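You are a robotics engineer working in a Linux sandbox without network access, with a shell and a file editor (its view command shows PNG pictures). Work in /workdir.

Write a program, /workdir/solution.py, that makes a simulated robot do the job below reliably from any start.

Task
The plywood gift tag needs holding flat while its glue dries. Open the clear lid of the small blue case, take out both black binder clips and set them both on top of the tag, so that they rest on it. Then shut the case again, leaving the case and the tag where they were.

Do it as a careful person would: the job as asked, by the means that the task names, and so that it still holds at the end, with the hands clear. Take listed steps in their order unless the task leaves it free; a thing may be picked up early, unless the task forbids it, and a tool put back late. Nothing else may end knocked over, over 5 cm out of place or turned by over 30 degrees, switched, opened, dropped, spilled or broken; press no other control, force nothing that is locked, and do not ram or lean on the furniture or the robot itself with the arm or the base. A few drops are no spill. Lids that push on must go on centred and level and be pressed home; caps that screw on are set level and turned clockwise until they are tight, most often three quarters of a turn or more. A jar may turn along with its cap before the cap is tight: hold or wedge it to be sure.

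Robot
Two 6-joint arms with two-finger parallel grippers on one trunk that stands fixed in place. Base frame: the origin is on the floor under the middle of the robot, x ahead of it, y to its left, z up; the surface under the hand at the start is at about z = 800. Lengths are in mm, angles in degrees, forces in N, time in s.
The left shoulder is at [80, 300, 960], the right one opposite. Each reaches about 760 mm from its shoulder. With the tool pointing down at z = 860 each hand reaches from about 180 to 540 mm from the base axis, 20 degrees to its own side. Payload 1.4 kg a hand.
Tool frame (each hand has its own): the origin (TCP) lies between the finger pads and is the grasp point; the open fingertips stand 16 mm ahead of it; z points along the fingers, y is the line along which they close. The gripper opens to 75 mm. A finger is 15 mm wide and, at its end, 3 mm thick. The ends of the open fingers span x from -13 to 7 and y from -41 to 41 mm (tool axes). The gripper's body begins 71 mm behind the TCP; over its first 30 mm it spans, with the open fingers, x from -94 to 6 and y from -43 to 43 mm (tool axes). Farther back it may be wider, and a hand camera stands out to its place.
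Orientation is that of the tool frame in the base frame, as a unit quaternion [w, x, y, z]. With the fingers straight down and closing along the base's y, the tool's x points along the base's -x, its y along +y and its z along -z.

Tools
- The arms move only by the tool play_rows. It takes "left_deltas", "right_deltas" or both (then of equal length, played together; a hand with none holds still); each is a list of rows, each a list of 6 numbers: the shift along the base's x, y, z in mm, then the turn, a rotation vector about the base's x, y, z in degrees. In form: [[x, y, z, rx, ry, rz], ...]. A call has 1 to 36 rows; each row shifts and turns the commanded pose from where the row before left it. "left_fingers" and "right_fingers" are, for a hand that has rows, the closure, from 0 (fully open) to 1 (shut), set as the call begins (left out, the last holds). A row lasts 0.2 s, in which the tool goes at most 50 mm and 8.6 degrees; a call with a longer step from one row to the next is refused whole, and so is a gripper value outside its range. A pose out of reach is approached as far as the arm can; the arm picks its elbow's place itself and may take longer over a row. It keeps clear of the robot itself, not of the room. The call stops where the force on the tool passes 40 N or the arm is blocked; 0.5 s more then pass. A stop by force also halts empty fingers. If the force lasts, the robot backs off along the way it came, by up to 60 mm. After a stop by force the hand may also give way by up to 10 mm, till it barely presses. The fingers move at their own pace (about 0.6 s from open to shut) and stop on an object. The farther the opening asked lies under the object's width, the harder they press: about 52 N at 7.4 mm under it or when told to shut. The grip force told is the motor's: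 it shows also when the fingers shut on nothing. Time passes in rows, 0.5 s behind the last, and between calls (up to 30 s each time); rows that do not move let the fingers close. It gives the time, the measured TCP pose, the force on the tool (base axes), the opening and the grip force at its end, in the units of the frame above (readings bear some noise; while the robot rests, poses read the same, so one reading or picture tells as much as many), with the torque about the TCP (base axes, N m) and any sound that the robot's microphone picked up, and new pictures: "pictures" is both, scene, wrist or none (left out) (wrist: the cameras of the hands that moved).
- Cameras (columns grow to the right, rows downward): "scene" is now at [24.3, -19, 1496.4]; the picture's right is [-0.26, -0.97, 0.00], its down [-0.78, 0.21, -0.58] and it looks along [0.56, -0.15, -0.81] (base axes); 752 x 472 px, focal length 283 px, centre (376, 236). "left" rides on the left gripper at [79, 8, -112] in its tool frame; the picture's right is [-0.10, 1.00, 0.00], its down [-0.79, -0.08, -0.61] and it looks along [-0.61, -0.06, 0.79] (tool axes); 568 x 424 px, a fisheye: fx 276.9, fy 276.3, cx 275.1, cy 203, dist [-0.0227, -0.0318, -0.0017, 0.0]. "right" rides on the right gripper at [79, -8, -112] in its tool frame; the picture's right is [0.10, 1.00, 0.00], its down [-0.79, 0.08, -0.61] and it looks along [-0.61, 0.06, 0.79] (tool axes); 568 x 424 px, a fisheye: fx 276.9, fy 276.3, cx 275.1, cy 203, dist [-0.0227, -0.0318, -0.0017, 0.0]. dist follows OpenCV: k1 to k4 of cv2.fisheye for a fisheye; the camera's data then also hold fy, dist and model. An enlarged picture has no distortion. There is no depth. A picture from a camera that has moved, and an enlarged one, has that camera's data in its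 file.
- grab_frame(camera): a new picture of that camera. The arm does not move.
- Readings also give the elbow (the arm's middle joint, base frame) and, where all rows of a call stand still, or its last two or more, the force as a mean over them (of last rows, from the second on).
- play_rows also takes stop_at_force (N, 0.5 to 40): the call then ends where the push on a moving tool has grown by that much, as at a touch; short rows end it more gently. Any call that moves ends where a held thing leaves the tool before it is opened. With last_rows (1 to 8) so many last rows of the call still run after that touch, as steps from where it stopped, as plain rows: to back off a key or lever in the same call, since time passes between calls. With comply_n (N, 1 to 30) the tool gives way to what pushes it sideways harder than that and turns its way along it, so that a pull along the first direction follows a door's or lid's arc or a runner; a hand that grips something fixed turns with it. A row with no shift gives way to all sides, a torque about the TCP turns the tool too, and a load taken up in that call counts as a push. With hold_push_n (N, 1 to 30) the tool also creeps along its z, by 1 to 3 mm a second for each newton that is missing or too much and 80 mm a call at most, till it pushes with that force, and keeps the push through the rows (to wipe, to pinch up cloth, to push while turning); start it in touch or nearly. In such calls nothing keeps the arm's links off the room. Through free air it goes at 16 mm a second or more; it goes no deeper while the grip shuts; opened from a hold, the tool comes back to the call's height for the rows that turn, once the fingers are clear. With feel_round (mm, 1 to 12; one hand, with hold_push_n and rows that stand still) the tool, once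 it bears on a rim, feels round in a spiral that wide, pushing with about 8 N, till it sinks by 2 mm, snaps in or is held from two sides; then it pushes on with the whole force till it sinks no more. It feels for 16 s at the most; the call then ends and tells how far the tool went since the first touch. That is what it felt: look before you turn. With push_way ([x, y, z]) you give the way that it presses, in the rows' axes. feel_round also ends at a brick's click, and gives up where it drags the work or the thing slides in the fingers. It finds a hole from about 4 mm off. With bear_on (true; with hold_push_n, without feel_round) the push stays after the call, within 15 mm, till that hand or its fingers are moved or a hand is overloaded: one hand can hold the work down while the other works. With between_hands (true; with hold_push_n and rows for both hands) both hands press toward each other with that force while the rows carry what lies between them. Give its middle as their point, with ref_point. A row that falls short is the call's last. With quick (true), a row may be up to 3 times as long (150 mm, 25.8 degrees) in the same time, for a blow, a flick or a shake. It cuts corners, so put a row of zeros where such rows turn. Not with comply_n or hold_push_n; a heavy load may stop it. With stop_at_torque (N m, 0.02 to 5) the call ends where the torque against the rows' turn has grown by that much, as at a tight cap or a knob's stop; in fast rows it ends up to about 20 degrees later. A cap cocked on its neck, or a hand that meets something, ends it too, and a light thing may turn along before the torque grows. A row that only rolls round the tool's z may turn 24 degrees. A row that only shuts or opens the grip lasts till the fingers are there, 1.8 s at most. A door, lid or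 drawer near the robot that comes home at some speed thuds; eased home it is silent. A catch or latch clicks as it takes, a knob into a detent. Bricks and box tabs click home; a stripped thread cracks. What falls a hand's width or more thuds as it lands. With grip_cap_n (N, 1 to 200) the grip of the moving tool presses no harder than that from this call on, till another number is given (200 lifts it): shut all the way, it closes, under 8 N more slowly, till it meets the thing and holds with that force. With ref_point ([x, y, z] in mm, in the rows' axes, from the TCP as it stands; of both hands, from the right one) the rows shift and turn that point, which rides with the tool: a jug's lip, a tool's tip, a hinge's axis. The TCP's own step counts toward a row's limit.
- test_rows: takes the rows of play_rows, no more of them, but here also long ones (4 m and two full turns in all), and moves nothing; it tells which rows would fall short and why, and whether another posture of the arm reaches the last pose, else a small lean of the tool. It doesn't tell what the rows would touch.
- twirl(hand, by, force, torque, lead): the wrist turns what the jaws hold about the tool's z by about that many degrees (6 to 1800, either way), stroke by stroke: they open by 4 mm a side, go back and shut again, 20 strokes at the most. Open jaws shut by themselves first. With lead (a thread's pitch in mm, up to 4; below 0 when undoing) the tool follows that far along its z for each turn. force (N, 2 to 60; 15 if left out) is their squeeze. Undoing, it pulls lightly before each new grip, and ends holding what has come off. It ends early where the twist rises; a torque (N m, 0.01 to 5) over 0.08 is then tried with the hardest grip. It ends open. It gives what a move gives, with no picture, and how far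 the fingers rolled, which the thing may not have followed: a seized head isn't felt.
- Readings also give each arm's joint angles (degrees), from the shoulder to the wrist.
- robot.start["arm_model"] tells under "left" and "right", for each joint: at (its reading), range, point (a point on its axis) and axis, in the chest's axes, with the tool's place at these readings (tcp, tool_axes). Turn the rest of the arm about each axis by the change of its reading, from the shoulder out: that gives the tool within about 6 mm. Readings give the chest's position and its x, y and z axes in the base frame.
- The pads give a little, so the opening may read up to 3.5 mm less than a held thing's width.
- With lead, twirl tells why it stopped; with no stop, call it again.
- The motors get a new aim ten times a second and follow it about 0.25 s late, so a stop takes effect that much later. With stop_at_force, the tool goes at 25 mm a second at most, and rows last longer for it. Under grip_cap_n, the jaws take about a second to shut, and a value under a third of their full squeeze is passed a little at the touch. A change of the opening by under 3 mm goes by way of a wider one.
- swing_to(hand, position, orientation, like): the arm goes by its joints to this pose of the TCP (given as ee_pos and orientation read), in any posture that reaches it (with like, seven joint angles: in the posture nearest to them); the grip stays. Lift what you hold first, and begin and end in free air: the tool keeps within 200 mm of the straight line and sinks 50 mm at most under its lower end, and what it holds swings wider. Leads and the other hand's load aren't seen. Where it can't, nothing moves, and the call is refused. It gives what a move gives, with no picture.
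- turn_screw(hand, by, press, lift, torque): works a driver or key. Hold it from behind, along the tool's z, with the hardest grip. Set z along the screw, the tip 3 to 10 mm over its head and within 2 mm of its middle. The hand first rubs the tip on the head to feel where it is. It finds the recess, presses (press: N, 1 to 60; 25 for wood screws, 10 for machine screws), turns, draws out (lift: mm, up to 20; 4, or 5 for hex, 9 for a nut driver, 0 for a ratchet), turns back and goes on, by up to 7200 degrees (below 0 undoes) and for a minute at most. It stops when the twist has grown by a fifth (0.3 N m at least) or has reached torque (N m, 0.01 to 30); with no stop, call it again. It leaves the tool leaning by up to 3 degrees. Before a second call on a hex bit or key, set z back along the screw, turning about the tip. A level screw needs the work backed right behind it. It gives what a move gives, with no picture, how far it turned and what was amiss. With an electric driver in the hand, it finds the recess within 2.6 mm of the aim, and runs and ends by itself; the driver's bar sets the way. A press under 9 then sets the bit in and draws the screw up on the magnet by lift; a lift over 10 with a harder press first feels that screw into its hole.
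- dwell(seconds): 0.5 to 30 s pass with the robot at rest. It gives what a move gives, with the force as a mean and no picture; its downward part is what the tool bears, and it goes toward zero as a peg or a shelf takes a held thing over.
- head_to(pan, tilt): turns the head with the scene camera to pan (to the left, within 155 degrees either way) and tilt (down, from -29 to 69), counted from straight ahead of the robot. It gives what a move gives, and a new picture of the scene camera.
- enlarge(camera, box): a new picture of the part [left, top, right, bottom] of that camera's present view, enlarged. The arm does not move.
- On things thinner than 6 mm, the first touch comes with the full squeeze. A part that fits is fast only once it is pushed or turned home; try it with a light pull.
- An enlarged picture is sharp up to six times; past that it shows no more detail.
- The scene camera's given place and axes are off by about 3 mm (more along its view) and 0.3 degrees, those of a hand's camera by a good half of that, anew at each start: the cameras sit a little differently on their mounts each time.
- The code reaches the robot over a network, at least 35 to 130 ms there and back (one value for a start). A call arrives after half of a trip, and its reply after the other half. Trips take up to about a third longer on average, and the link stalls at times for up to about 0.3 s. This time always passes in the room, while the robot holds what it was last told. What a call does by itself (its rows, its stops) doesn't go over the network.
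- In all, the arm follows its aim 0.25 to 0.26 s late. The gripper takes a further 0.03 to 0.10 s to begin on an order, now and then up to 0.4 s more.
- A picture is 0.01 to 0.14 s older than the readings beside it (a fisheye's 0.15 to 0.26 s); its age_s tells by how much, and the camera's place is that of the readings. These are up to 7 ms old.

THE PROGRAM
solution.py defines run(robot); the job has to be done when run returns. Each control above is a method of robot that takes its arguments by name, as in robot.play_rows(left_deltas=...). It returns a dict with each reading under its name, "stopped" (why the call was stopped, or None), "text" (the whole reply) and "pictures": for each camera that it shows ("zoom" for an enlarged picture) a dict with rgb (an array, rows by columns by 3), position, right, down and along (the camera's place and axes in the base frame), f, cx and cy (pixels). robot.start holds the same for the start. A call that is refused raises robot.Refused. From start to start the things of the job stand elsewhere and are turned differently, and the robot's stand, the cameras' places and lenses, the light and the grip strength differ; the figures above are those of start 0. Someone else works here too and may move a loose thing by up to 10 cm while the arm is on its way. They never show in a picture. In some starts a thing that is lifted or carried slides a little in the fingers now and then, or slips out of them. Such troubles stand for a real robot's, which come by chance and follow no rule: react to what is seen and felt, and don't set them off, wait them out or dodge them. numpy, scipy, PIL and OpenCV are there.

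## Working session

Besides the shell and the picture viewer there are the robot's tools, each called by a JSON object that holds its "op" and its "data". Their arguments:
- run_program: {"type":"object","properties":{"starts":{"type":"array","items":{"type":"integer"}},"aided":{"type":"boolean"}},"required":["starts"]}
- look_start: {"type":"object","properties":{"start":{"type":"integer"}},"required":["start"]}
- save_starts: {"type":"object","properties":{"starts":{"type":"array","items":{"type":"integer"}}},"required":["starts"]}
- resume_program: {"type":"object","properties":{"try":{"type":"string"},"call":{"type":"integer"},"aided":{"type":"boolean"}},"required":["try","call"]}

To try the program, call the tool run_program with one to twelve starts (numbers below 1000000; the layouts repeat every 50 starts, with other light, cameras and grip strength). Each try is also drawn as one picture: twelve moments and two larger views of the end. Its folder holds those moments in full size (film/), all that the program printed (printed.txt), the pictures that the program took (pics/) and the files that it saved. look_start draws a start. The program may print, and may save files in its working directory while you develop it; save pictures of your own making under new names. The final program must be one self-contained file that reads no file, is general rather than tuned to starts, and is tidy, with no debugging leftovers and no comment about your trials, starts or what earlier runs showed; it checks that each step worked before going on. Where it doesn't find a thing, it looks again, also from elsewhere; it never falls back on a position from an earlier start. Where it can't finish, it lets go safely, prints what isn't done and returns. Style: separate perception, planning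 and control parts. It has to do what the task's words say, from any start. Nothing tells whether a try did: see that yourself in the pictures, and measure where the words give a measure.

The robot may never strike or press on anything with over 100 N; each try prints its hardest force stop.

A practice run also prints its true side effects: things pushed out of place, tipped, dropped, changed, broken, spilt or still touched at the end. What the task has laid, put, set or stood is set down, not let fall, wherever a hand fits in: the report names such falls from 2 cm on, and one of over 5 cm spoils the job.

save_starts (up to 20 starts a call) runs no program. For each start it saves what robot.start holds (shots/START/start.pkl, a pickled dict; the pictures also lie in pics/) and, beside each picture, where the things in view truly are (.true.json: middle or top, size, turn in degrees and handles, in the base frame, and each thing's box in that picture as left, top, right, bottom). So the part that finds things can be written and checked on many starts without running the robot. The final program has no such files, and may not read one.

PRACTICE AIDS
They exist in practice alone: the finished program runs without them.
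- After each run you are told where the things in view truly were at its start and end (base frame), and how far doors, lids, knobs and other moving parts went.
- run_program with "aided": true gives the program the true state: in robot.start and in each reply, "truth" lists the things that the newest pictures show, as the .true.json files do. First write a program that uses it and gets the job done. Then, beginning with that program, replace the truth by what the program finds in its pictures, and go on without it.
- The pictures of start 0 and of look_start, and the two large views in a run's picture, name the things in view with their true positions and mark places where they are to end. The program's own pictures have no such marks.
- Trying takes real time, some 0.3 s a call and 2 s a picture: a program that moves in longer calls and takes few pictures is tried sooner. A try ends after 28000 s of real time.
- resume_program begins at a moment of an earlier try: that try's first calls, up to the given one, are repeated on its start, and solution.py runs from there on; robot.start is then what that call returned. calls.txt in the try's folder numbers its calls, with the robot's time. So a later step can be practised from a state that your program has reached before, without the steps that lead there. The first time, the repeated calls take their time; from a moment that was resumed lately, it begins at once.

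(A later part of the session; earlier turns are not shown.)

```bash
cd /workdir; ls; ls dev runs; wc -l dev/p*.py; cat dev/p1_geom.py dev/p2_things.py
```

```text
dev
m.png
mm.py
mont.py
pics
runs
shots
solution.py
start0
tab.py
dev:
dbg.py
e0.py
e1.py
e2.py
e3.py
e4.py
e5.py
e6.py
e7.py
h0.py
kin.py
off.py
p1_geom.py
p2_things.py
p3_percept.py
p4_find.py
p5_control.py
p5_plan.py
p6_control.py
t1.py
t10.py
t11.py
t12.py
t13.py
t14.py
t15.py
t16.py
t17.py
t18.py
t19.py
t2.py
t20.py
t21.py
t22.py
t3.py
t4.py
t5.py
t6.py
t7.py
t8.py
t9.py
vis0.py
vis1.py

runs:
003_start0
004_start0
004_start1
004_start7
005_start7
006_start0
007_start1
008_start1
009_start0
010_start0
010_start1
011_start0
011_start1
  162 dev/p1_geom.py
  121 dev/p2_things.py
  288 dev/p3_percept.py
  215 dev/p4_find.py
  130 dev/p5_control.py
  272 dev/p5_plan.py
  277 dev/p6_control.py
 1465 total
from dataclasses import dataclass, replace

import cv2
import numpy as np
from scipy.optimize import least_squares, nnls
from scipy.spatial.transform import Rotation

# ---------------------------------------------------------------- geometry

TABLE = 800.0


class Trouble(Exception):
    """A step could not be done."""


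class Lost(Exception):
    """A thing could not be found."""


def pose(rotation, position):
    T = np.eye(4)
    T[:3, :3] = rotation
    T[:3, 3] = position
    return T


def turn(vector):
    """Rotation matrix of a rotation vector in radians."""
    return cv2.Rodrigues(np.asarray(vector, float))[0]


def turn_between(A, B):
    """Rotation vector, in base axes, that turns pose A into pose B."""
    return Rotation.from_matrix(B[:3, :3] @ A[:3, :3].T).as_rotvec()


def apply(T, points):
    return np.asarray(points, float) @ T[:3, :3].T + T[:3, 3]


def inverse(T):
    return pose(T[:3, :3].T, -T[:3, :3].T @ T[:3, 3])


def shifted(T, shift):
    return pose(T[:3, :3], T[:3, 3] + shift)


def flat(x, y, yaw, z=TABLE):
    """Pose of a thing that lies flat; yaw in degrees."""
    return pose(turn([0, 0, np.radians(yaw)]), [x, y, z])


def yaw_of(T):
    return np.degrees(np.arctan2(T[1, 0], T[0, 0]))


def wrap(degrees):
    return (degrees + 180) % 360 - 180


def blend(A, B, share):
    return pose(turn(share * turn_between(A, B)) @ A[:3, :3], A[:3, 3] + share * (B[:3, 3] - A[:3, 3]))


def tool_pose(position, yaw, pitch, point=(0, 0, 0)):
    """The tool heading along yaw, leaning forward by pitch, with its given point at position."""
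    R = turn([0, 0, np.radians(yaw)]) @ turn([0, -np.radians(pitch), 0]) @ np.diag([-1.0, 1.0, -1.0])
    return pose(R, np.asarray(position, float) - R @ np.asarray(point, float))


def lattice(*values):
    """All combinations of the values, one a row."""
    return np.stack(np.meshgrid(*values, indexing="ij"), -1).reshape(-1, len(values)).astype(float)


class Chain:
    """Kinematics of one arm, in radians and in the base frame."""

    def __init__(self, start, hand):
        model = start["arm_model"][hand]
        self.used = [i for i, axis in enumerate(model["axis"]) if np.any(axis)]
        chest = pose(np.array(start["chest axes"]).T, start["chest position"])
        self.rest = np.radians(np.array(model["at"])[self.used])
        self.limits = np.radians(np.array(model["range"])[self.used])
        self.points = apply(chest, np.array(model["point"])[self.used])
        axes = np.array(model["axis"])[self.used] @ chest[:3, :3].T
        self.axes = axes / np.linalg.norm(axes, axis=1, keepdims=True)
        self.tool = chest @ pose(Rotation.from_matrix(np.array(model["tool_axes"]).T).as_matrix(), model["tcp"])

    def links(self, q):
        """The tool's pose, and a point and the direction of each joint's axis."""
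        T, points, axes = np.eye(4), [], []
        for point, axis, angle in zip(self.points, self.axes, q - self.rest):
            points.append(apply(T, point))
            axes.append(T[:3, :3] @ axis)
            R = turn(axis * angle)
            T = T @ pose(R, point - R @ point)
        return T @ self.tool, np.array(points), np.array(axes)

    def forward(self, q):
        return self.links(q)[0]

    def levers(self, q):
        """How the tool's position changes with each joint."""
        T, points, axes = self.links(q)
        return np.cross(axes, T[:3, 3] - points).T

    def solve(self, goal, q=None):
        """Joint angles that reach the pose, or None."""
        q = self.rest if q is None else q
        weight = np.array([1, 1, 1, 200, 200, 200.0])
        for _ in range(30):
            T, points, axes = self.links(q)
            miss = weight * np.r_[goal[:3, 3] - T[:3, 3], turn_between(T, goal)]
            if np.linalg.norm(miss) < 0.02:
                return q
            J = weight[:, None] * np.vstack([np.cross(axes, T[:3, 3] - points).T, axes.T])
            step = np.linalg.solve(J.T @ J + 25 * np.eye(len(q)), J.T @ miss)
            q = q + step * min(1, 0.4 / np.abs(step).max())
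        return None

    def room(self, q):
        """Degrees left to the nearest joint limit."""
        return np.degrees(np.minimum(q - self.limits[:, 0], self.limits[:, 1] - q)).min()


class TrueChain:
    """Where the tool truly is at given joint readings: an offset in each joint, and a shift of the whole."""

    def __init__(self, chain):
        self.chain = chain
        self.sightings, self.fault, self.leftover = [], np.zeros(9), (np.eye(3), np.zeros(3))

    def modelled(self, joints, fault):
        return shifted(self.chain.forward(joints + fault[:6]), fault[6:])

    def pose_at(self, joints):
        T = self.modelled(joints, self.fault)
        return pose(self.leftover[0] @ T[:3, :3], T[:3, 3] + self.leftover[1])

    def joints_for(self, goal, near=None, room=2):
        """The joint readings at which the tool stands at the goal, with room degrees to spare; or None."""
        T = pose(self.leftover[0].T @ goal[:3, :3], goal[:3, 3] - self.leftover[1] - self.fault[6:])
        joints = self.chain.solve(T, (self.chain.rest if near is None else near) + self.fault[:6])
        return None if joints is None or self.chain.room(joints - self.fault[:6]) < room else joints - self.fault[:6]

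    def learn(self, joints, seen):
        """Takes in where the tool was seen to stand at these readings."""
        self.sightings.append((joints, seen))

        def misses(fault):
            pairs = [(self.modelled(q, fault), T) for q, T in self.sightings[-12:]]
            return np.r_[np.ravel([np.r_[T[:3, 3] - M[:3, 3], 200 * turn_between(M, T)] for M, T in pairs]),
                         fault[:6] / np.radians([0.7, 0.7, 1, 3, 3, 3]), fault[6:] / 15]

        self.fault = least_squares(misses, self.fault, loss="soft_l1", x_scale=[0.01] * 6 + [3] * 3).x
        model = self.modelled(joints, self.fault)
        self.leftover = (turn(turn_between(model, seen)), seen[:3, 3] - model[:3, 3])


# ---------------------------------------------------------------- the things' shapes
# Each thing's frame has its origin under its middle, on what it stands on.

UP = (0, 0, 1)


class Wireframe:
    """Points along a thing's edges, from lines of corners, each with the normal of the face it borders."""

    def __init__(self, lines, spacing):
        rows = []
        for corners, normal in lines:
            corners = np.array(corners, float)
            for a, b in zip(corners, corners[1:]):
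                length = np.linalg.norm(b - a)
                count = max(1, round(length / spacing))
                rows += [(a + (b - a) * (k + 0.5) / count, (b - a) / length, normal) for k in range(count)]
        self.points, self.directions, self.normals = np.array(rows).transpose(1, 0, 2)


def prism(corners, height):
    """Edge lines of an upright prism over corners given anticlockwise."""
    sides = list(zip(corners, corners[1:] + corners[:1]))
    return [([(*a, height), (*b, height)], UP) for a, b in sides] + [
        ([(*a, height), (*a, 0), (*b, 0), (*b, height)], (b[1] - a[1], a[0] - b[0], 0)) for a, b in sides]


def rectangle(x, y):
    return [(-x, -y), (x, -y), (x, y), (-x, y)]


# The case: x runs from the tab toward the hinge.
CASE_X, CASE_Y, CASE_Z, CASE_WALL = 45.0, 60.0, 30.0, 2.2
CASE_BODY = lattice((-CASE_X, CASE_X), (-CASE_Y, CASE_Y), (0, CASE_Z))
CASE_MOUTH = lattice((CASE_WALL - CASE_X, CASE_X - CASE_WALL), (CASE_WALL - CASE_Y, CASE_Y - CASE_WALL), (CASE_Z,))
CASE_EDGES = Wireframe(prism(rectangle(CASE_X, CASE_Y), CASE_Z)
                       + prism(rectangle(CASE_X - CASE_WALL, CASE_Y - CASE_WALL), CASE_Z)[:4], 4)
HINGE = np.array([46.0, 0.0, 31.0])
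HINGE_BAR = np.array([HINGE + [2.5 * np.cos(a), y, 2.5 * np.sin(a)]
                      for a in np.arange(0, 6.28, 0.785) for y in (-50, 50)])
LID_LENGTH, TAB_END, TAB_WIDTH = 91.0, 99.2, 32.0
TAB_EDGES = Wireframe([([(-45, 16, 32), (-53.2, 16, 32), (-53.2, -16, 32), (-45, -16, 32)], UP)], 1)

# A clip: x runs from its spine toward the wire handles; it lies on the spine's edge and the handles' tip.
CLIP_WIDTH = 32.0
SPINE_TOP, SPINE_FOOT, PLATE_END, JAW = (-25.1, 16.3), (-26.9, 0.7), (-9.8, 14.6), (-5.7, 6.5)
HANDLE = [(-5.7, 12, 7), (-1, 5.5, 6.3), (21, 6, 3.8), (24.3, 3, 3.5)]


def clip_line(*corners):
    return [(x, side * CLIP_WIDTH / 2, z) for (x, z), side in corners]


CLIP_EDGES = Wireframe(
    [(clip_line((SPINE_TOP, 1), (PLATE_END, 1), (PLATE_END, -1), (SPINE_TOP, -1), (SPINE_TOP, 1)), UP),
     (clip_line((SPINE_TOP, 1), (SPINE_FOOT, 1), (SPINE_FOOT, -1), (SPINE_TOP, -1)), (-1, 0, 0.1)),
     (clip_line((JAW, 1), (JAW, -1)), (0.9, 0, 0.4)),
     (HANDLE + [(x, -y, z) for x, y, z in HANDLE[::-1]], UP)]
    + [(clip_line((SPINE_TOP, s), (JAW, s), (SPINE_FOOT, s)), (0, s, 0)) for s in (1, -1)], 2)
CLIP_PLATE = np.array([-17.5, 0, 15.5])
CLIP_UNDERSIDE = np.vstack([lattice(np.linspace(-27, -6, 5), np.linspace(-16, 16, 7), [0]),
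                            lattice(np.linspace(-1, 25, 6), (-6, 6), [0])])

# The tag: x runs toward the end with the hole.
TAG_Z = 3.0
TAG_CORNERS = [(-42, -24), (32, -24), (42, -14), (42, 14), (32, 24), (-42, 24)]
TAG_EDGES = Wireframe([(line, normal) for line, normal in prism(TAG_CORNERS, TAG_Z)[:6]]
                      + [(line[1:3], normal) for line, normal in prism(TAG_CORNERS, TAG_Z)[6:]]
                      + [([(33 + 2.5 * np.cos(a), 2.5 * np.sin(a), TAG_Z) for a in np.linspace(0, 6.28, 9)], UP)], 3)


# The hand, in the tool frame.
FULL_OPENING = 75.0
TIP = (0, 0, 16)
HOUSING = np.vstack([lattice(np.linspace(-94, 6, 8), np.linspace(-43, 43, 7), (-71, -101)),
                     lattice(np.linspace(61, 97, 4), np.linspace(-26, 26, 5), (-94, -130))])


def finger(opening, side):
    """Points on both faces of a finger."""
    return np.array([(x, side * (opening / 2 + y), TIP[2] - back)
                     for back in (0, 4, 8, 13, 18, 24, 30, 38, 48, 60, 75)
                     for x in np.linspace(-5.5 - 1.07 * back, 6, 3 + min(back, 30) // 4)
                     for y in (0, np.interp(back, (0, 27, 75), (2.6, 7, 24)))])


def hand_points(opening):
    return np.vstack([finger(opening, 1), finger(opening, -1), HOUSING])


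@dataclass
class Scene:
    """The poses of the things, and the lid's angle."""

    case: np.ndarray
    lid: float
    tag: np.ndarray
    clips: list


def lid_point(case, angle, radius, across=0.0):
    """The point of the lid at that distance from the hinge."""
    angle = np.radians(angle)
    return apply(case, HINGE + [-radius * np.cos(angle), across, radius * np.sin(angle)])


def off_tag(points):
    """How far points, given in the tag's frame, lie outside its outline; negative inside."""
    x, y = points[..., 0], np.abs(points[..., 1])
    return np.max([np.abs(x) - 42, y - 24, (x + y - 56) / np.sqrt(2)], 0)


def in_case(case, points):
    return (np.abs(apply(inverse(case), points)[..., :2]) < (CASE_X, CASE_Y)).all(-1)


def ground(case, tag, points):
    """The height of what a thing at these points would lie on."""
    return TABLE + 2.0 * in_case(case, points) + TAG_Z * (off_tag(apply(inverse(tag), points)) < 0)
```

```bash
cd /workdir; cat dev/p3_percept.py dev/p4_find.py
```

```text
# ---------------------------------------------------------------- perception: cameras


class View:
    """A picture with its camera."""

    def __init__(self, picture, advance=0.0):
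        self.rgb = np.asarray(picture["rgb"]).astype(np.float32)
        self.focal = np.array([picture["f"], picture.get("fy", picture["f"])])
        self.centre = np.array([picture["cx"], picture["cy"]]) - 0.5
        self.dist = picture["dist"] if picture.get("model") == "fisheye" else None
        axes = np.array([picture["right"], picture["down"], picture["along"]]).T
        self.pose = pose(Rotation.from_matrix(axes).as_matrix(), picture["position"] + advance * axes[:, 2])

    def bend(self, angle):
        return angle * np.polyval([*self.dist[::-1], 1], angle ** 2)

    def project(self, points, camera=None):
        local = apply(inverse(self.pose if camera is None else camera), points)
        across, depth = local[..., :2], local[..., 2:]
        if self.dist is None:
            return self.centre + self.focal * across / np.maximum(depth, 1e-3)
        radius = np.linalg.norm(across, axis=-1, keepdims=True) + 1e-9
        return self.centre + self.focal * across / radius * self.bend(np.minimum(np.arctan2(radius, depth), 1.35))

    def rays(self, pixels):
        """Unit rays through pixels, in camera axes."""
        across = (np.asarray(pixels, float) - self.centre) / self.focal
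        radius = np.linalg.norm(across, axis=-1, keepdims=True) + 1e-9
        if self.dist is None:
            angle = np.arctan(radius)
        else:
            angles = np.linspace(0, 1.3, 400)
            angle = np.interp(radius, self.bend(angles), angles)
        return np.concatenate([np.sin(angle) * across / radius, np.cos(angle)], -1)

    def on_plane(self, pixels, z):
        rays = self.rays(pixels) @ self.pose[:3, :3].T
        return self.pose[:3, 3] + rays * (z - self.pose[2, 3]) / np.minimum(rays[..., 2:], -1e-3)

    def sample(self, image, points, border=cv2.BORDER_CONSTANT):
        """The image's values at a two-dimensional array of points in space."""
        pixels = self.project(points).astype(np.float32)
        return cv2.remap(image, pixels[..., 0], pixels[..., 1], cv2.INTER_LINEAR, borderMode=border)

    def cover(self, points, grow=0):
        """Mask of the convex solid with these corners."""
        mask = np.zeros(self.rgb.shape[:2], np.uint8)
        hull = cv2.convexHull(np.clip(self.project(points) * 16, -1e6, 1e6).astype(np.int32))
        cv2.fillConvexPoly(mask, hull, 1, shift=4)
        return (widen(mask, grow) if grow else mask) > 0


def blur(image, sigma):
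    return cv2.GaussianBlur(image.astype(np.float32), (0, 0), sigma)


def widen(mask, pixels):
    """The mask grown by so many pixels, or shrunk if they are negative."""
    disc = cv2.getStructuringElement(cv2.MORPH_ELLIPSE, (2 * abs(pixels) + 1,) * 2)
    return (cv2.dilate if pixels > 0 else cv2.erode)(mask.astype(np.uint8), disc) > 0


def blueness(rgb):
    smooth = blur(rgb, 0.8)
    return (smooth[..., 2] - smooth[..., 0]) / (smooth[..., 2] + smooth[..., 0] + 10)


def blobs(mask, least):
    """The connected parts of a mask with at least so many pixels, largest first."""
    _, labels, stats, _ = cv2.connectedComponentsWithStats(mask.astype(np.uint8), connectivity=4)
    areas = stats[1:, cv2.CC_STAT_AREA]
    return [labels == k + 1 for k in np.argsort(-areas) if areas[k] >= least]


def outline(mask):
    """Pixels on the outer border of a mask."""
    contours, _ = cv2.findContours(mask.astype(np.uint8), cv2.RETR_EXTERNAL, cv2.CHAIN_APPROX_NONE)
    return max(contours, key=len)[:, 0].astype(float)


def outside_of(corners, pixels):
    """How far pixels lie outside the convex hull of the corners; negative inside."""
    hull = corners[cv2.convexHull(corners.astype(np.float32), returnPoints=False)[:, 0]]
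    sides = np.roll(hull, -1, 0) - hull
    normals = sides[:, ::-1] * [1, -1] / (np.linalg.norm(sides, axis=1, keepdims=True) + 1e-9)
    return (pixels @ normals.T - (hull * normals).sum(1)).max(1)


def edge_pixels(image, corners, reach):
    """Where the image falls most steeply going outward across the convex hull of the corners."""
    hull = corners[cv2.convexHull(corners.astype(np.float32), returnPoints=False)[:, 0]]
    offsets, found = np.arange(-reach, reach + 0.1, 0.25), []
    for a, b in zip(hull, np.roll(hull, -1, 0)):
        length = np.linalg.norm(b - a)
        if length < 12:
            continue
        along = (b - a) / length
        normal = along[::-1] * [1, -1]
        stops = a + np.arange(4, length - 3, 3)[:, None] * along
        grid = (stops[:, None] + offsets[:, None] * normal).astype(np.float32)
        profiles = cv2.remap(image, grid[..., 0], grid[..., 1], cv2.INTER_CUBIC, borderMode=cv2.BORDER_REPLICATE)
        fall = -np.gradient(cv2.GaussianBlur(profiles, (0, 0), 2.5, sigmaY=0.8), axis=1)
        found.append(stops + offsets[fall.argmax(1), None] * normal)
    return np.vstack(found)


# ---------------------------------------------------------------- perception: where a hand truly is


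def wood_mask(rgb):
    smooth = blur(rgb, 1.0) + 1
    light = smooth.sum(2)
    mask = (smooth[..., 0] > 1.12 * smooth[..., 2]) & (smooth[..., 0] > smooth[..., 1]) & (light > 90)
    return mask & (light > 0.45 * np.median(light[mask])) if mask.any() else mask


def masked_blur(image, mask, sigma):
    return blur(image * mask, sigma) / (blur(mask, sigma) + 1e-3)


def grain(image, mask):
    return np.clip(masked_blur(image, mask, 0.8) - masked_blur(image, mask, 4), -0.04, 0.04) * mask


def log_light(rgb):
    return np.log(rgb.sum(2) + 20)


class TableMap:
    """The table's wood grain from above; a hand camera is located by matching its picture to it."""

    LOW, HIGH, STEP = np.array([230.0, -440.0]), np.array([730.0, 400.0]), 0.5
    PASSES = ((45, 28, 18, (12, 8, 6, 4, 3, 2, 1.5, 1, 1)), (10, 20, 16, (2, 1.5, 1, 0.7, 0.5)),
              (4, 16, 14, (1, 0.7, 0.5, 0.4)), (3, 16, 14, (0.5, 0.4, 0.3, 0.3)))

    def __init__(self, views):
        x, y = np.meshgrid(*[np.arange(a, b, self.STEP) for a, b in zip(self.LOW, self.HIGH)], indexing="ij")
        points = np.stack([x, y, np.full(x.shape, TABLE)], -1)
        total, weights = np.zeros(x.shape, np.float32), np.zeros(x.shape, np.float32)
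        for view in views:
            mask = widen(wood_mask(view.rgb), -3)
            mask[[0, -1]] = mask[:, [0, -1]] = False
            light = log_light(view.rgb)
            weight = view.sample(np.minimum(cv2.distanceTransform(mask.astype(np.uint8), cv2.DIST_L2, 3), 10), points)
            total += weight * view.sample(light - masked_blur(light, mask, 20), points)
            weights += weight
        self.image = total / (weights + 1e-6)
        self.known = (weights > 0.5).astype(np.uint8)

    def render(self, rays, camera):
        """What a camera would see of the map, where that is known, and the points it sees."""
        rays = rays @ camera[:3, :3].T
        points = camera[:3, 3] + rays * (TABLE - camera[2, 3]) / np.minimum(rays[..., 2:], -0.05)
        rows, columns = np.moveaxis(((points[..., :2] - self.LOW) / self.STEP).astype(np.float32), -1, 0)
        fine = [cv2.resize(cells, None, fx=2, fy=2) for cells in (columns, rows)]
        image = cv2.resize(cv2.remap(self.image, *fine, cv2.INTER_LINEAR), rows.shape[::-1],
                           interpolation=cv2.INTER_AREA)
        known = (cv2.remap(self.known, columns, rows, cv2.INTER_NEAREST) > 0) & (rays[..., 2] < -0.22)
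        return image, known, points

    def matches(self, rays, camera, seen, visible, reach, half, stride):
        """Table points, the pixels where the picture shows them, and how sharply in each direction."""
        image, known, points = self.render(rays, camera)
        expected, padded, found = grain(image, known), np.pad(seen, reach), []
        for y in range(half, image.shape[0] - half, stride):
            for x in range(half, image.shape[1] - half, stride):
                patch = np.s_[y - half:y + half + 1, x - half:x + half + 1]
                if not known[y, x] or known[patch].mean() < 0.7 or visible[patch].mean() < 0.5:
                    continue
                window = padded[y - half:y + half + 1 + 2 * reach, x - half:x + half + 1 + 2 * reach]
                scores = cv2.matchTemplate(window, expected[patch], cv2.TM_CCORR_NORMED)
                _, best, _, (i, j) = cv2.minMaxLoc(scores)
                if best < 0.35 or not (0 < i < 2 * reach and 0 < j < 2 * reach):
                    continue
                n = scores[j - 1:j + 2, i - 1:i + 2].astype(float)
                slope = np.array([n[1, 2] - n[1, 0], n[2, 1] - n[0, 1]]) / 2
                mixed = (n[0, 2] + n[2, 0] - n[2, 2] - n[0, 0]) / 4
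                curves, axes = np.linalg.eigh([[2 * best - n[1, 2] - n[1, 0], mixed],
                                               [mixed, 2 * best - n[2, 1] - n[0, 1]]])
                curves = np.maximum(curves, 1e-3)
                pixel = np.array([x + i - reach, y + j - reach]) + np.clip(axes @ (axes.T @ slope / curves), -1, 1)
                found.append((points[y, x], pixel, (axes * np.sqrt(curves * best / (1.02 - best))).T))
        return [np.array(column) for column in zip(*found)]

    def locate(self, view, guess):
        """The camera's true pose, and the number of patches that agree on it."""
        height, width = view.rgb.shape[:2]
        rays = view.rays(np.stack(np.meshgrid(np.arange(width), np.arange(height)), -1))
        visible = widen(wood_mask(view.rgb), -2)
        seen = grain(log_light(view.rgb), visible)
        trust = np.diag(np.array([15, 15, 15, 0.08, 0.08, 0.08]) ** -2.0)
        steps = np.diag([0.1] * 3 + [1e-3] * 3)

        def nudged(T, change):
            return pose(turn(change[3:]) @ T[:3, :3], T[:3, 3] + change[:3])

        camera, agreeing = guess, 0
        for reach, half, stride, tolerances in self.PASSES:
            found = self.matches(rays, camera, seen, visible, reach, half, stride)
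            if not found:
                return guess, 0
            points, pixels, sharpness = found
            for tolerance in tolerances:
                now = view.project(points, camera)
                J = np.stack([(view.project(points, nudged(camera, s)) - now) / s.sum() for s in steps], -1)
                J = sharpness @ J / tolerance
                miss = np.einsum("nij,nj->ni", sharpness, pixels - now) / tolerance
                weights = (1 + (miss ** 2).sum(1)) ** -2
                back = np.r_[guess[:3, 3] - camera[:3, 3], turn_between(camera, guess)]
                camera = nudged(camera, np.linalg.solve(np.einsum("n,nik,nil->kl", weights, J, J) + trust,
                                                        np.einsum("n,nik,ni->k", weights, J, miss) + trust @ back))
                agreeing = weights.sum()
        return camera, agreeing


TIP_X, TIP_Z, TIP_HALF = 7.0, 13.8, 0.9


def fingertip(view, tool, side, opening):
    """Pixel of one fingertip's corner, or None."""
    y, z = np.meshgrid(np.arange(-10, 10, 0.1) + side * (opening / 2 + TIP_HALF), np.arange(0, 30, 0.1))
    light = view.sample(view.rgb.sum(2), apply(tool, np.stack([np.full(y.shape, TIP_X), y, z], -1)))
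    dark, bright = np.percentile(light[:30], 10), np.median(light[-60:])
    fingers = [part for part in blobs(light < (dark + bright) / 2, 1000) if part[0].any()]
    if not fingers or bright < 1.6 * dark:
        return None
    end = np.nonzero(fingers[0].sum(1) >= 12)[0].max()
    if not 40 < end < len(z) - 40:
        return None
    shaft = np.s_[end - 30:end - 10]
    return view.project(apply(tool, [TIP_X, y[shaft][fingers[0][shaft]].mean(), z[end, 0]]))


def camera_mount(view, tool, opening):
    """The hand camera's pose in the tool frame, set right by where it sees the open fingertips; or None."""
    pixels = [fingertip(view, tool, side, opening) for side in (1, -1)]
    if any(pixel is None for pixel in pixels):
        return None
    tips = np.array([[TIP_X, side * (opening / 2 + TIP_HALF), TIP_Z] for side in (1, -1)])
    given = inverse(tool) @ view.pose
    fit = least_squares(lambda shift: (view.project(tips, shifted(given, shift)) - pixels).ravel(), np.zeros(3))
    return shifted(given, fit.x) if np.abs(fit.fun).max() < 1.5 and np.linalg.norm(fit.x) < 13 else None


# ---------------------------------------------------------------- perception: the case


def spot_cases(view):
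    """Rough poses of blue things of the case's size, likeliest first."""
    spots = []
    for part in blobs(widen(widen(blueness(view.rgb) > 0.03, 2), -2), 250):
        points = view.on_plane(outline(part), TABLE + CASE_Z / 2)[:, :2]
        (x, y), (a, b), angle = cv2.minAreaRect(points.astype(np.float32))
        misfit = abs(max(a, b) - 2 * CASE_Y - 5) + abs(min(a, b) - 2 * CASE_X - 18)
        if misfit < 60 and 200 < x < 750 and abs(y) < 450:
            spots.append((misfit, flat(x, y, (angle + (90 if a > b else 0) + 90) % 180 - 90)))
    return [spot for _, spot in sorted(spots, key=lambda entry: entry[0])]


def fit_case(view, guess, fit_distance=False):
    """The case's pose by its blue outline, and how much nearer the camera is than it says; or None."""
    expected = view.cover(apply(guess, CASE_BODY))
    blue = blueness(view.rgb)
    parts = blobs(widen(widen(blue > 0.4 * np.median(blue[~expected]), 2), -2), 0.15 * expected.sum())
    if not parts:
        return None
    border = outline(max(parts, key=lambda part: (part & expected).sum()))

    def corners(x, solid):
        camera = shifted(view.pose, x[3] * view.pose[:3, 2]) if len(x) > 3 else view.pose
        return view.project(apply(flat(*x[:3]), solid), camera)

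    def misses(x, pixels):
        return np.min([outside_of(corners(x, solid), pixels) for solid in (CASE_BODY, HINGE_BAR)], 0)

    x = np.array([guess[0, 3], guess[1, 3], yaw_of(guess)])
    for tolerance in (15, 4):
        x = least_squares(misses, x, loss="cauchy", f_scale=tolerance, args=(border,)).x
    x = np.r_[x, 0.0] if fit_distance else x
    for reach in (6, 3):
        edges = edge_pixels(-view.rgb.sum(2), corners(x, CASE_MOUTH), reach)
        x = least_squares(lambda x: outside_of(corners(x, CASE_MOUTH), edges), x, loss="cauchy", f_scale=0.5).x
    if (np.abs(misses(x, border)) < 3).sum() < 0.55 * len(outline(expected)):
        return None
    return flat(*x[:3]), (x[3] if fit_distance else 0.0)


# ---------------------------------------------------------------- perception: fitting things by their edges


class Edges:
    """The edges in a view, for telling how well a thing's wireframe lies on them."""

    def __init__(self, view, near, hidden=None):
        self.view = view
        self.scale = np.linalg.norm(np.subtract(*view.project([near, near + view.pose[:3, 0]])))
        light = np.log(blur(view.rgb, 0.8) + 20)
        gy, gx = np.gradient(light, axis=(0, 1))
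        xx, yy, xy = (gx * gx).mean(2), (gy * gy).mean(2), (gx * gy).mean(2)
        seen = np.ones(xx.shape) if hidden is None else ~hidden
        field = np.dstack([yy - xx, -2 * xy]) / (xx + yy + 0.03 ** 2)[..., None]
        field = np.dstack([field * seen[..., None], seen])
        self.coarse, self.fine = blur(field, 1.1 * self.scale), blur(field, 0.3 * self.scale)

    def agreement(self, points, directions, weights, field):
        """For each row of points, how well edges run through them in these directions: 1 at best."""
        run = self.view.project(points + directions) - self.view.project(points)
        angle = 2 * np.arctan2(run[..., 1], run[..., 0])
        values = self.view.sample(field, points)
        along = values[..., 0] * np.cos(angle) + values[..., 1] * np.sin(angle)
        return (along * weights).sum(1) / np.maximum((values[..., 2] * weights).sum(1), 0.4 * weights.sum(1))

    def scores(self, frame, places, field):
        """The agreement of a wireframe at places, given as rows of x, y, z, yaw."""
        result = []
        for part in np.array_split(places, 1 + len(places) // 2000):
            R = Rotation.from_euler("z", part[:, 3:], degrees=True).as_matrix().transpose(0, 2, 1)
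            points = frame.points @ R + part[:, None, :3]
            facing = ((self.view.pose[:3, 3] - points) * (frame.normals @ R)).sum(2) > 0
            result.append(self.agreement(points, frame.directions @ R, facing, field))
        return np.concatenate(result)

    def polish(self, frame, place):
        """The best pose close to a place, and its score."""
        degree = np.degrees(1 / np.linalg.norm(frame.points[:, :2], axis=1).max())
        for step, field in ((0.8, self.coarse), (0.5, self.fine), (0.2, self.fine)):
            offsets = step * np.arange(-2, 3)
            places = place + lattice(offsets, offsets, [0], degree * offsets)
            scores = self.scores(frame, places, field)
            place = places[scores.argmax()]
        return flat(*place[[0, 1, 3, 2]]), scores.max()

    def fit(self, frame, guess, reach=8, turns=(-6, -3, 0, 3, 6)):
        """The best pose within reach of a guess, and its score."""
        offsets = np.arange(-reach, reach + 0.1, 1.5)
        places = np.r_[guess[:3, 3], yaw_of(guess)] + lattice(offsets, offsets, [0], turns)
        return self.polish(frame, places[self.scores(frame, places, self.coarse).argmax()])


# ---------------------------------------------------------------- perception: lid, tag and clips


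def lid_angle(edges, case):
    """The lid's angle, by where its blue tab is seen."""
    view, angles = edges.view, np.arange(50, 123, 0.5)
    middle, half = (LID_LENGTH + TAB_END) / 2, TAB_WIDTH / 2
    across = np.r_[np.linspace(3 - half, half - 3, 8), half + np.arange(4, 12, 2), -half - np.arange(4, 12, 2)]
    blue = view.sample(blueness(view.rgb), np.array([[lid_point(case, a, middle, y) for y in across] for a in angles]))
    inside = np.sort(blue[:, :8])[:, 1]
    contrast = (inside - np.maximum(blue[:, 8:12].mean(1), blue[:, 12:].mean(1))) * (inside > 0)
    if contrast.max() > 0.12:
        peak = (contrast > 0.5 * contrast.max()) & (np.abs(angles - angles[contrast.argmax()]) < 7)
        return angles[peak].mean()
    if edges.fit(TAB_EDGES, case, 0, [0])[1] > 0.4:
        return 0.0
    # The tab neither stands out nor lies on the case: it is seen end on, against the hinge.
    x, _, z = apply(inverse(case), view.pose[:3, 3]) - HINGE
    return np.degrees(np.arctan2(z, -x)) + 2


def spot_tag(view, low, high):
    """The tag's rough pose within a stretch of table, by its yellower hue, and how much of it shows."""
    step, half = 2.0, np.arange(-56, 57, 2.0)
    cells = np.stack(np.meshgrid(*[np.arange(a - 56, b + 57, step) for a, b in zip(low, high)], [TABLE + TAG_Z],
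                                 indexing="ij"), -1)[:, :, 0]
    wood = widen(wood_mask(view.rgb), -1)
    hue = masked_blur(np.log(view.rgb + 5) @ [-0.68, 1, -0.32], wood, 1.5)
    seen = view.sample(wood.astype(np.float32), cells) > 0.9
    hue = view.sample(hue, cells)
    around = masked_blur(hue, seen, 30)
    around = masked_blur(hue, seen & (hue < around + 0.012), 25)
    evidence = (np.clip((hue - around) / 0.032, 0, 1) * 2 - 1) * seen
    best = (0, None)
    for yaw in range(0, 360, 5):
        off = off_tag(apply(flat(0, 0, -yaw), lattice(half, half, [0]))).reshape(len(half), -1)
        shape = (off < 0).astype(np.float32)
        scores = cv2.matchTemplate(evidence.astype(np.float32), shape, cv2.TM_CCORR)
        scores -= cv2.matchTemplate(np.maximum(evidence, 0).astype(np.float32),
                                    ((off > 2) & (off < 8)).astype(np.float32), cv2.TM_CCORR)
        i, j = np.unravel_index(scores.argmax(), scores.shape)
        if scores[i, j] / shape.sum() > best[0]:
            best = (scores[i, j] / shape.sum(), flat(low[0] + step * i, low[1] + step * j, yaw))
    return best[::-1]


def fit_tag(edges, guess):
    """The tag's pose, whichever way round it lies, and its score."""
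    return max([edges.fit(TAG_EDGES, guess @ flat(0, 0, yaw, 0), 4.5) for yaw in (0, 180)], key=lambda fit: fit[1])


def find_clips(edges, low, high, case, tag):
    """Poses and scores of the likeliest clips in a stretch of table, sought around small grey patches."""
    cells = lattice(np.arange(low[0], high[0], 2.0), np.arange(low[1], high[1], 2.0), [TABLE])
    cells[:, 2] = ground(case, tag, cells)
    blue = blueness(edges.view.rgb)
    grey = np.abs(blue - 0.25 * np.median(blue[wood_mask(edges.view.rgb)])) < 0.11
    grey = widen(grey, -round(2 * edges.scale)) & ~widen(widen(grey, -round(22 * edges.scale)), round(24 * edges.scale))
    cells = cells[edges.view.sample(grey.astype(np.float32), cells[:, None] + [0, 0, CLIP_PLATE[2]])[:, 0] > 0.5]
    if not len(cells):
        return []
    places = np.vstack([np.c_[cells - apply(flat(0, 0, yaw, 0), CLIP_PLATE * [1, 1, 0]), np.full(len(cells), yaw)]
                        for yaw in range(0, 360, 8)])
    scores, plates, found = edges.scores(CLIP_EDGES, places, edges.coarse), np.tile(cells[:, :2], (45, 1)), []
    for _ in range(4):
        near = np.linalg.norm(plates - plates[scores.argmax()], axis=1) < 16
        rivals = np.argsort(-np.where(near, scores, -1))[:6]
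        clip, score = max([edges.polish(CLIP_EDGES, places[k]) for k in rivals], key=lambda fit: fit[1])
        if all(np.linalg.norm(apply(clip, CLIP_PLATE) - apply(other, CLIP_PLATE)) > 15 for other, _ in found):
            found.append((clip, score))
        scores[near] = -1
    return sorted(found, key=lambda fit: -fit[1])


def bare_spots(view):
    """Points on the table with nothing but well-lit wood around them."""
    wood, light = wood_mask(view.rgb), blur(view.rgb.sum(2), 2)
    wood = (wood & (light > 0.65 * np.median(light[wood]))).astype(np.float32)
    spots = lattice(np.arange(300, 620, 20), np.arange(-260, 260, 20), [TABLE])
    return spots[view.sample(wood, spots[:, None] + lattice(*[np.arange(-36, 37, 6)] * 2, [0])).mean(1) > 0.97]


class Eyes:
    """Takes the pictures and tells what they show."""

    HEADS = ((0, 56), (-18, 50), (18, 62))
    LOW, HIGH = np.array([270.0, -360.0]), np.array([690.0, 300.0])
    TAG_SCORE, CLIP_SCORE, CASE_SCORE = 0.45, 0.44, 0.35

    def __init__(self, robot):
        self.robot, self.advance, self.mounts = robot, 0.0, {}
        self.picture = self.table = self.view = None

    def zoom(self, points):
        scene = View(self.picture, self.advance)
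        pixels = np.clip(scene.project(points), 0, scene.rgb.shape[1::-1])
        box = [int(value) for value in (*pixels.min(0), *pixels.max(0))]
        return View(self.robot.enlarge(camera="scene", box=box)["pictures"]["zoom"], self.advance)

    def calibrate(self, hand, tool, opening):
        """Finds how a hand's camera sits, by its view of the open fingertips."""
        view = View(self.robot.enlarge(camera=hand, box=[175, 125, 380, 215])["pictures"]["zoom"])
        mount = camera_mount(view, tool, opening)
        self.mounts[hand] = inverse(tool) @ view.pose if mount is None else mount

    def survey(self, attempt):
        """Turns the head, sets the picture's scale by the case, and maps the table."""
        pan, tilt = self.HEADS[attempt % len(self.HEADS)]
        self.picture = self.robot.head_to(pan=pan, tilt=tilt)["pictures"]["scene"]
        self.advance = 0.0
        for guess in spot_cases(View(self.picture))[:2]:
            fit = fit_case(self.zoom(apply(guess, lattice((-70, 70), (-90, 90), (0, 32)))), guess, True)
            if fit:
                self.advance = float(np.clip(fit[1], -15, 15))
                break
        self.table = TableMap([self.zoom(lattice(xs, ys, [TABLE]))
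                               for xs in ((270, 490), (480, 700)) for ys in ((-380, -10), (-10, 350))])

    def examine(self, case, tag, others):
        """The scene by one enlarged picture around where things are thought to be; or None."""
        points = np.vstack([apply(case, lattice((-70, 105), (-80, 80), [0])),
                            apply(case, lattice((10, 100), (-30, 30), [135]))]
                           + [thing[:3, 3] + lattice((-65, 65), (-65, 65), [0]) for thing in [tag, *others]])
        view = self.view = self.zoom(points)
        fit = fit_case(view, case)
        if not fit:
            return None
        edges, case = Edges(view, case[:3, 3]), fit[0]
        guess, _ = spot_tag(view, tag[:2, 3] - 30, tag[:2, 3] + 30)
        tag, score = (None, 0) if guess is None else fit_tag(edges, guess)
        if score < self.TAG_SCORE:
            return None
        clips = find_clips(edges, points.min(0), points.max(0), case, tag)
        return Scene(case, lid_angle(edges, case), tag, [clip for clip, score in clips if score > self.CLIP_SCORE][:2])

    def look(self, last=None, others=()):
        """The scene: sought first where things were last seen, then all over the table. None if it is not found."""
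        scene = last and self.examine(last.case, last.tag, [*last.clips, *others])
        if scene and len(scene.clips) == 2:
            return scene
        view = self.zoom(lattice(*zip(self.LOW, self.HIGH), [TABLE]))
        cases, (tag, _) = spot_cases(view), spot_tag(view, self.LOW, self.HIGH)
        if not cases or tag is None:
            return scene
        clips = find_clips(Edges(view, cases[0][:3, 3]), self.LOW, self.HIGH, cases[0], tag)
        return self.examine(cases[0], tag, [clip for clip, score in clips[:2] if score > 0.3]) or scene

    def locate(self, hand, guess, picture=None):
        """A hand's view from its true place, and the tool's true pose or None if the table does not tell it."""
        view = View(picture or self.robot.grab_frame(camera=hand)["pictures"][hand])
        camera, agreeing = self.table.locate(view, guess @ self.mounts[hand])
        view.pose = camera if agreeing > 40 else guess @ self.mounts[hand]
        return view, camera @ inverse(self.mounts[hand]) if agreeing > 40 else None

    def past_fingers(self, hand, view, opening, near, held=None):
        """The edges in a hand's view, less what its fingers and a held clip hide."""
        tool = view.pose @ inverse(self.mounts[hand])
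        solids = [apply(tool, finger(opening, side)) for side in (1, -1)]
        if held is not None:
            solids.append(apply(tool @ held, np.vstack([CLIP_EDGES.points, CLIP_UNDERSIDE])))
        return Edges(view, near, np.any([view.cover(solid, 5) for solid in solids], 0))
```

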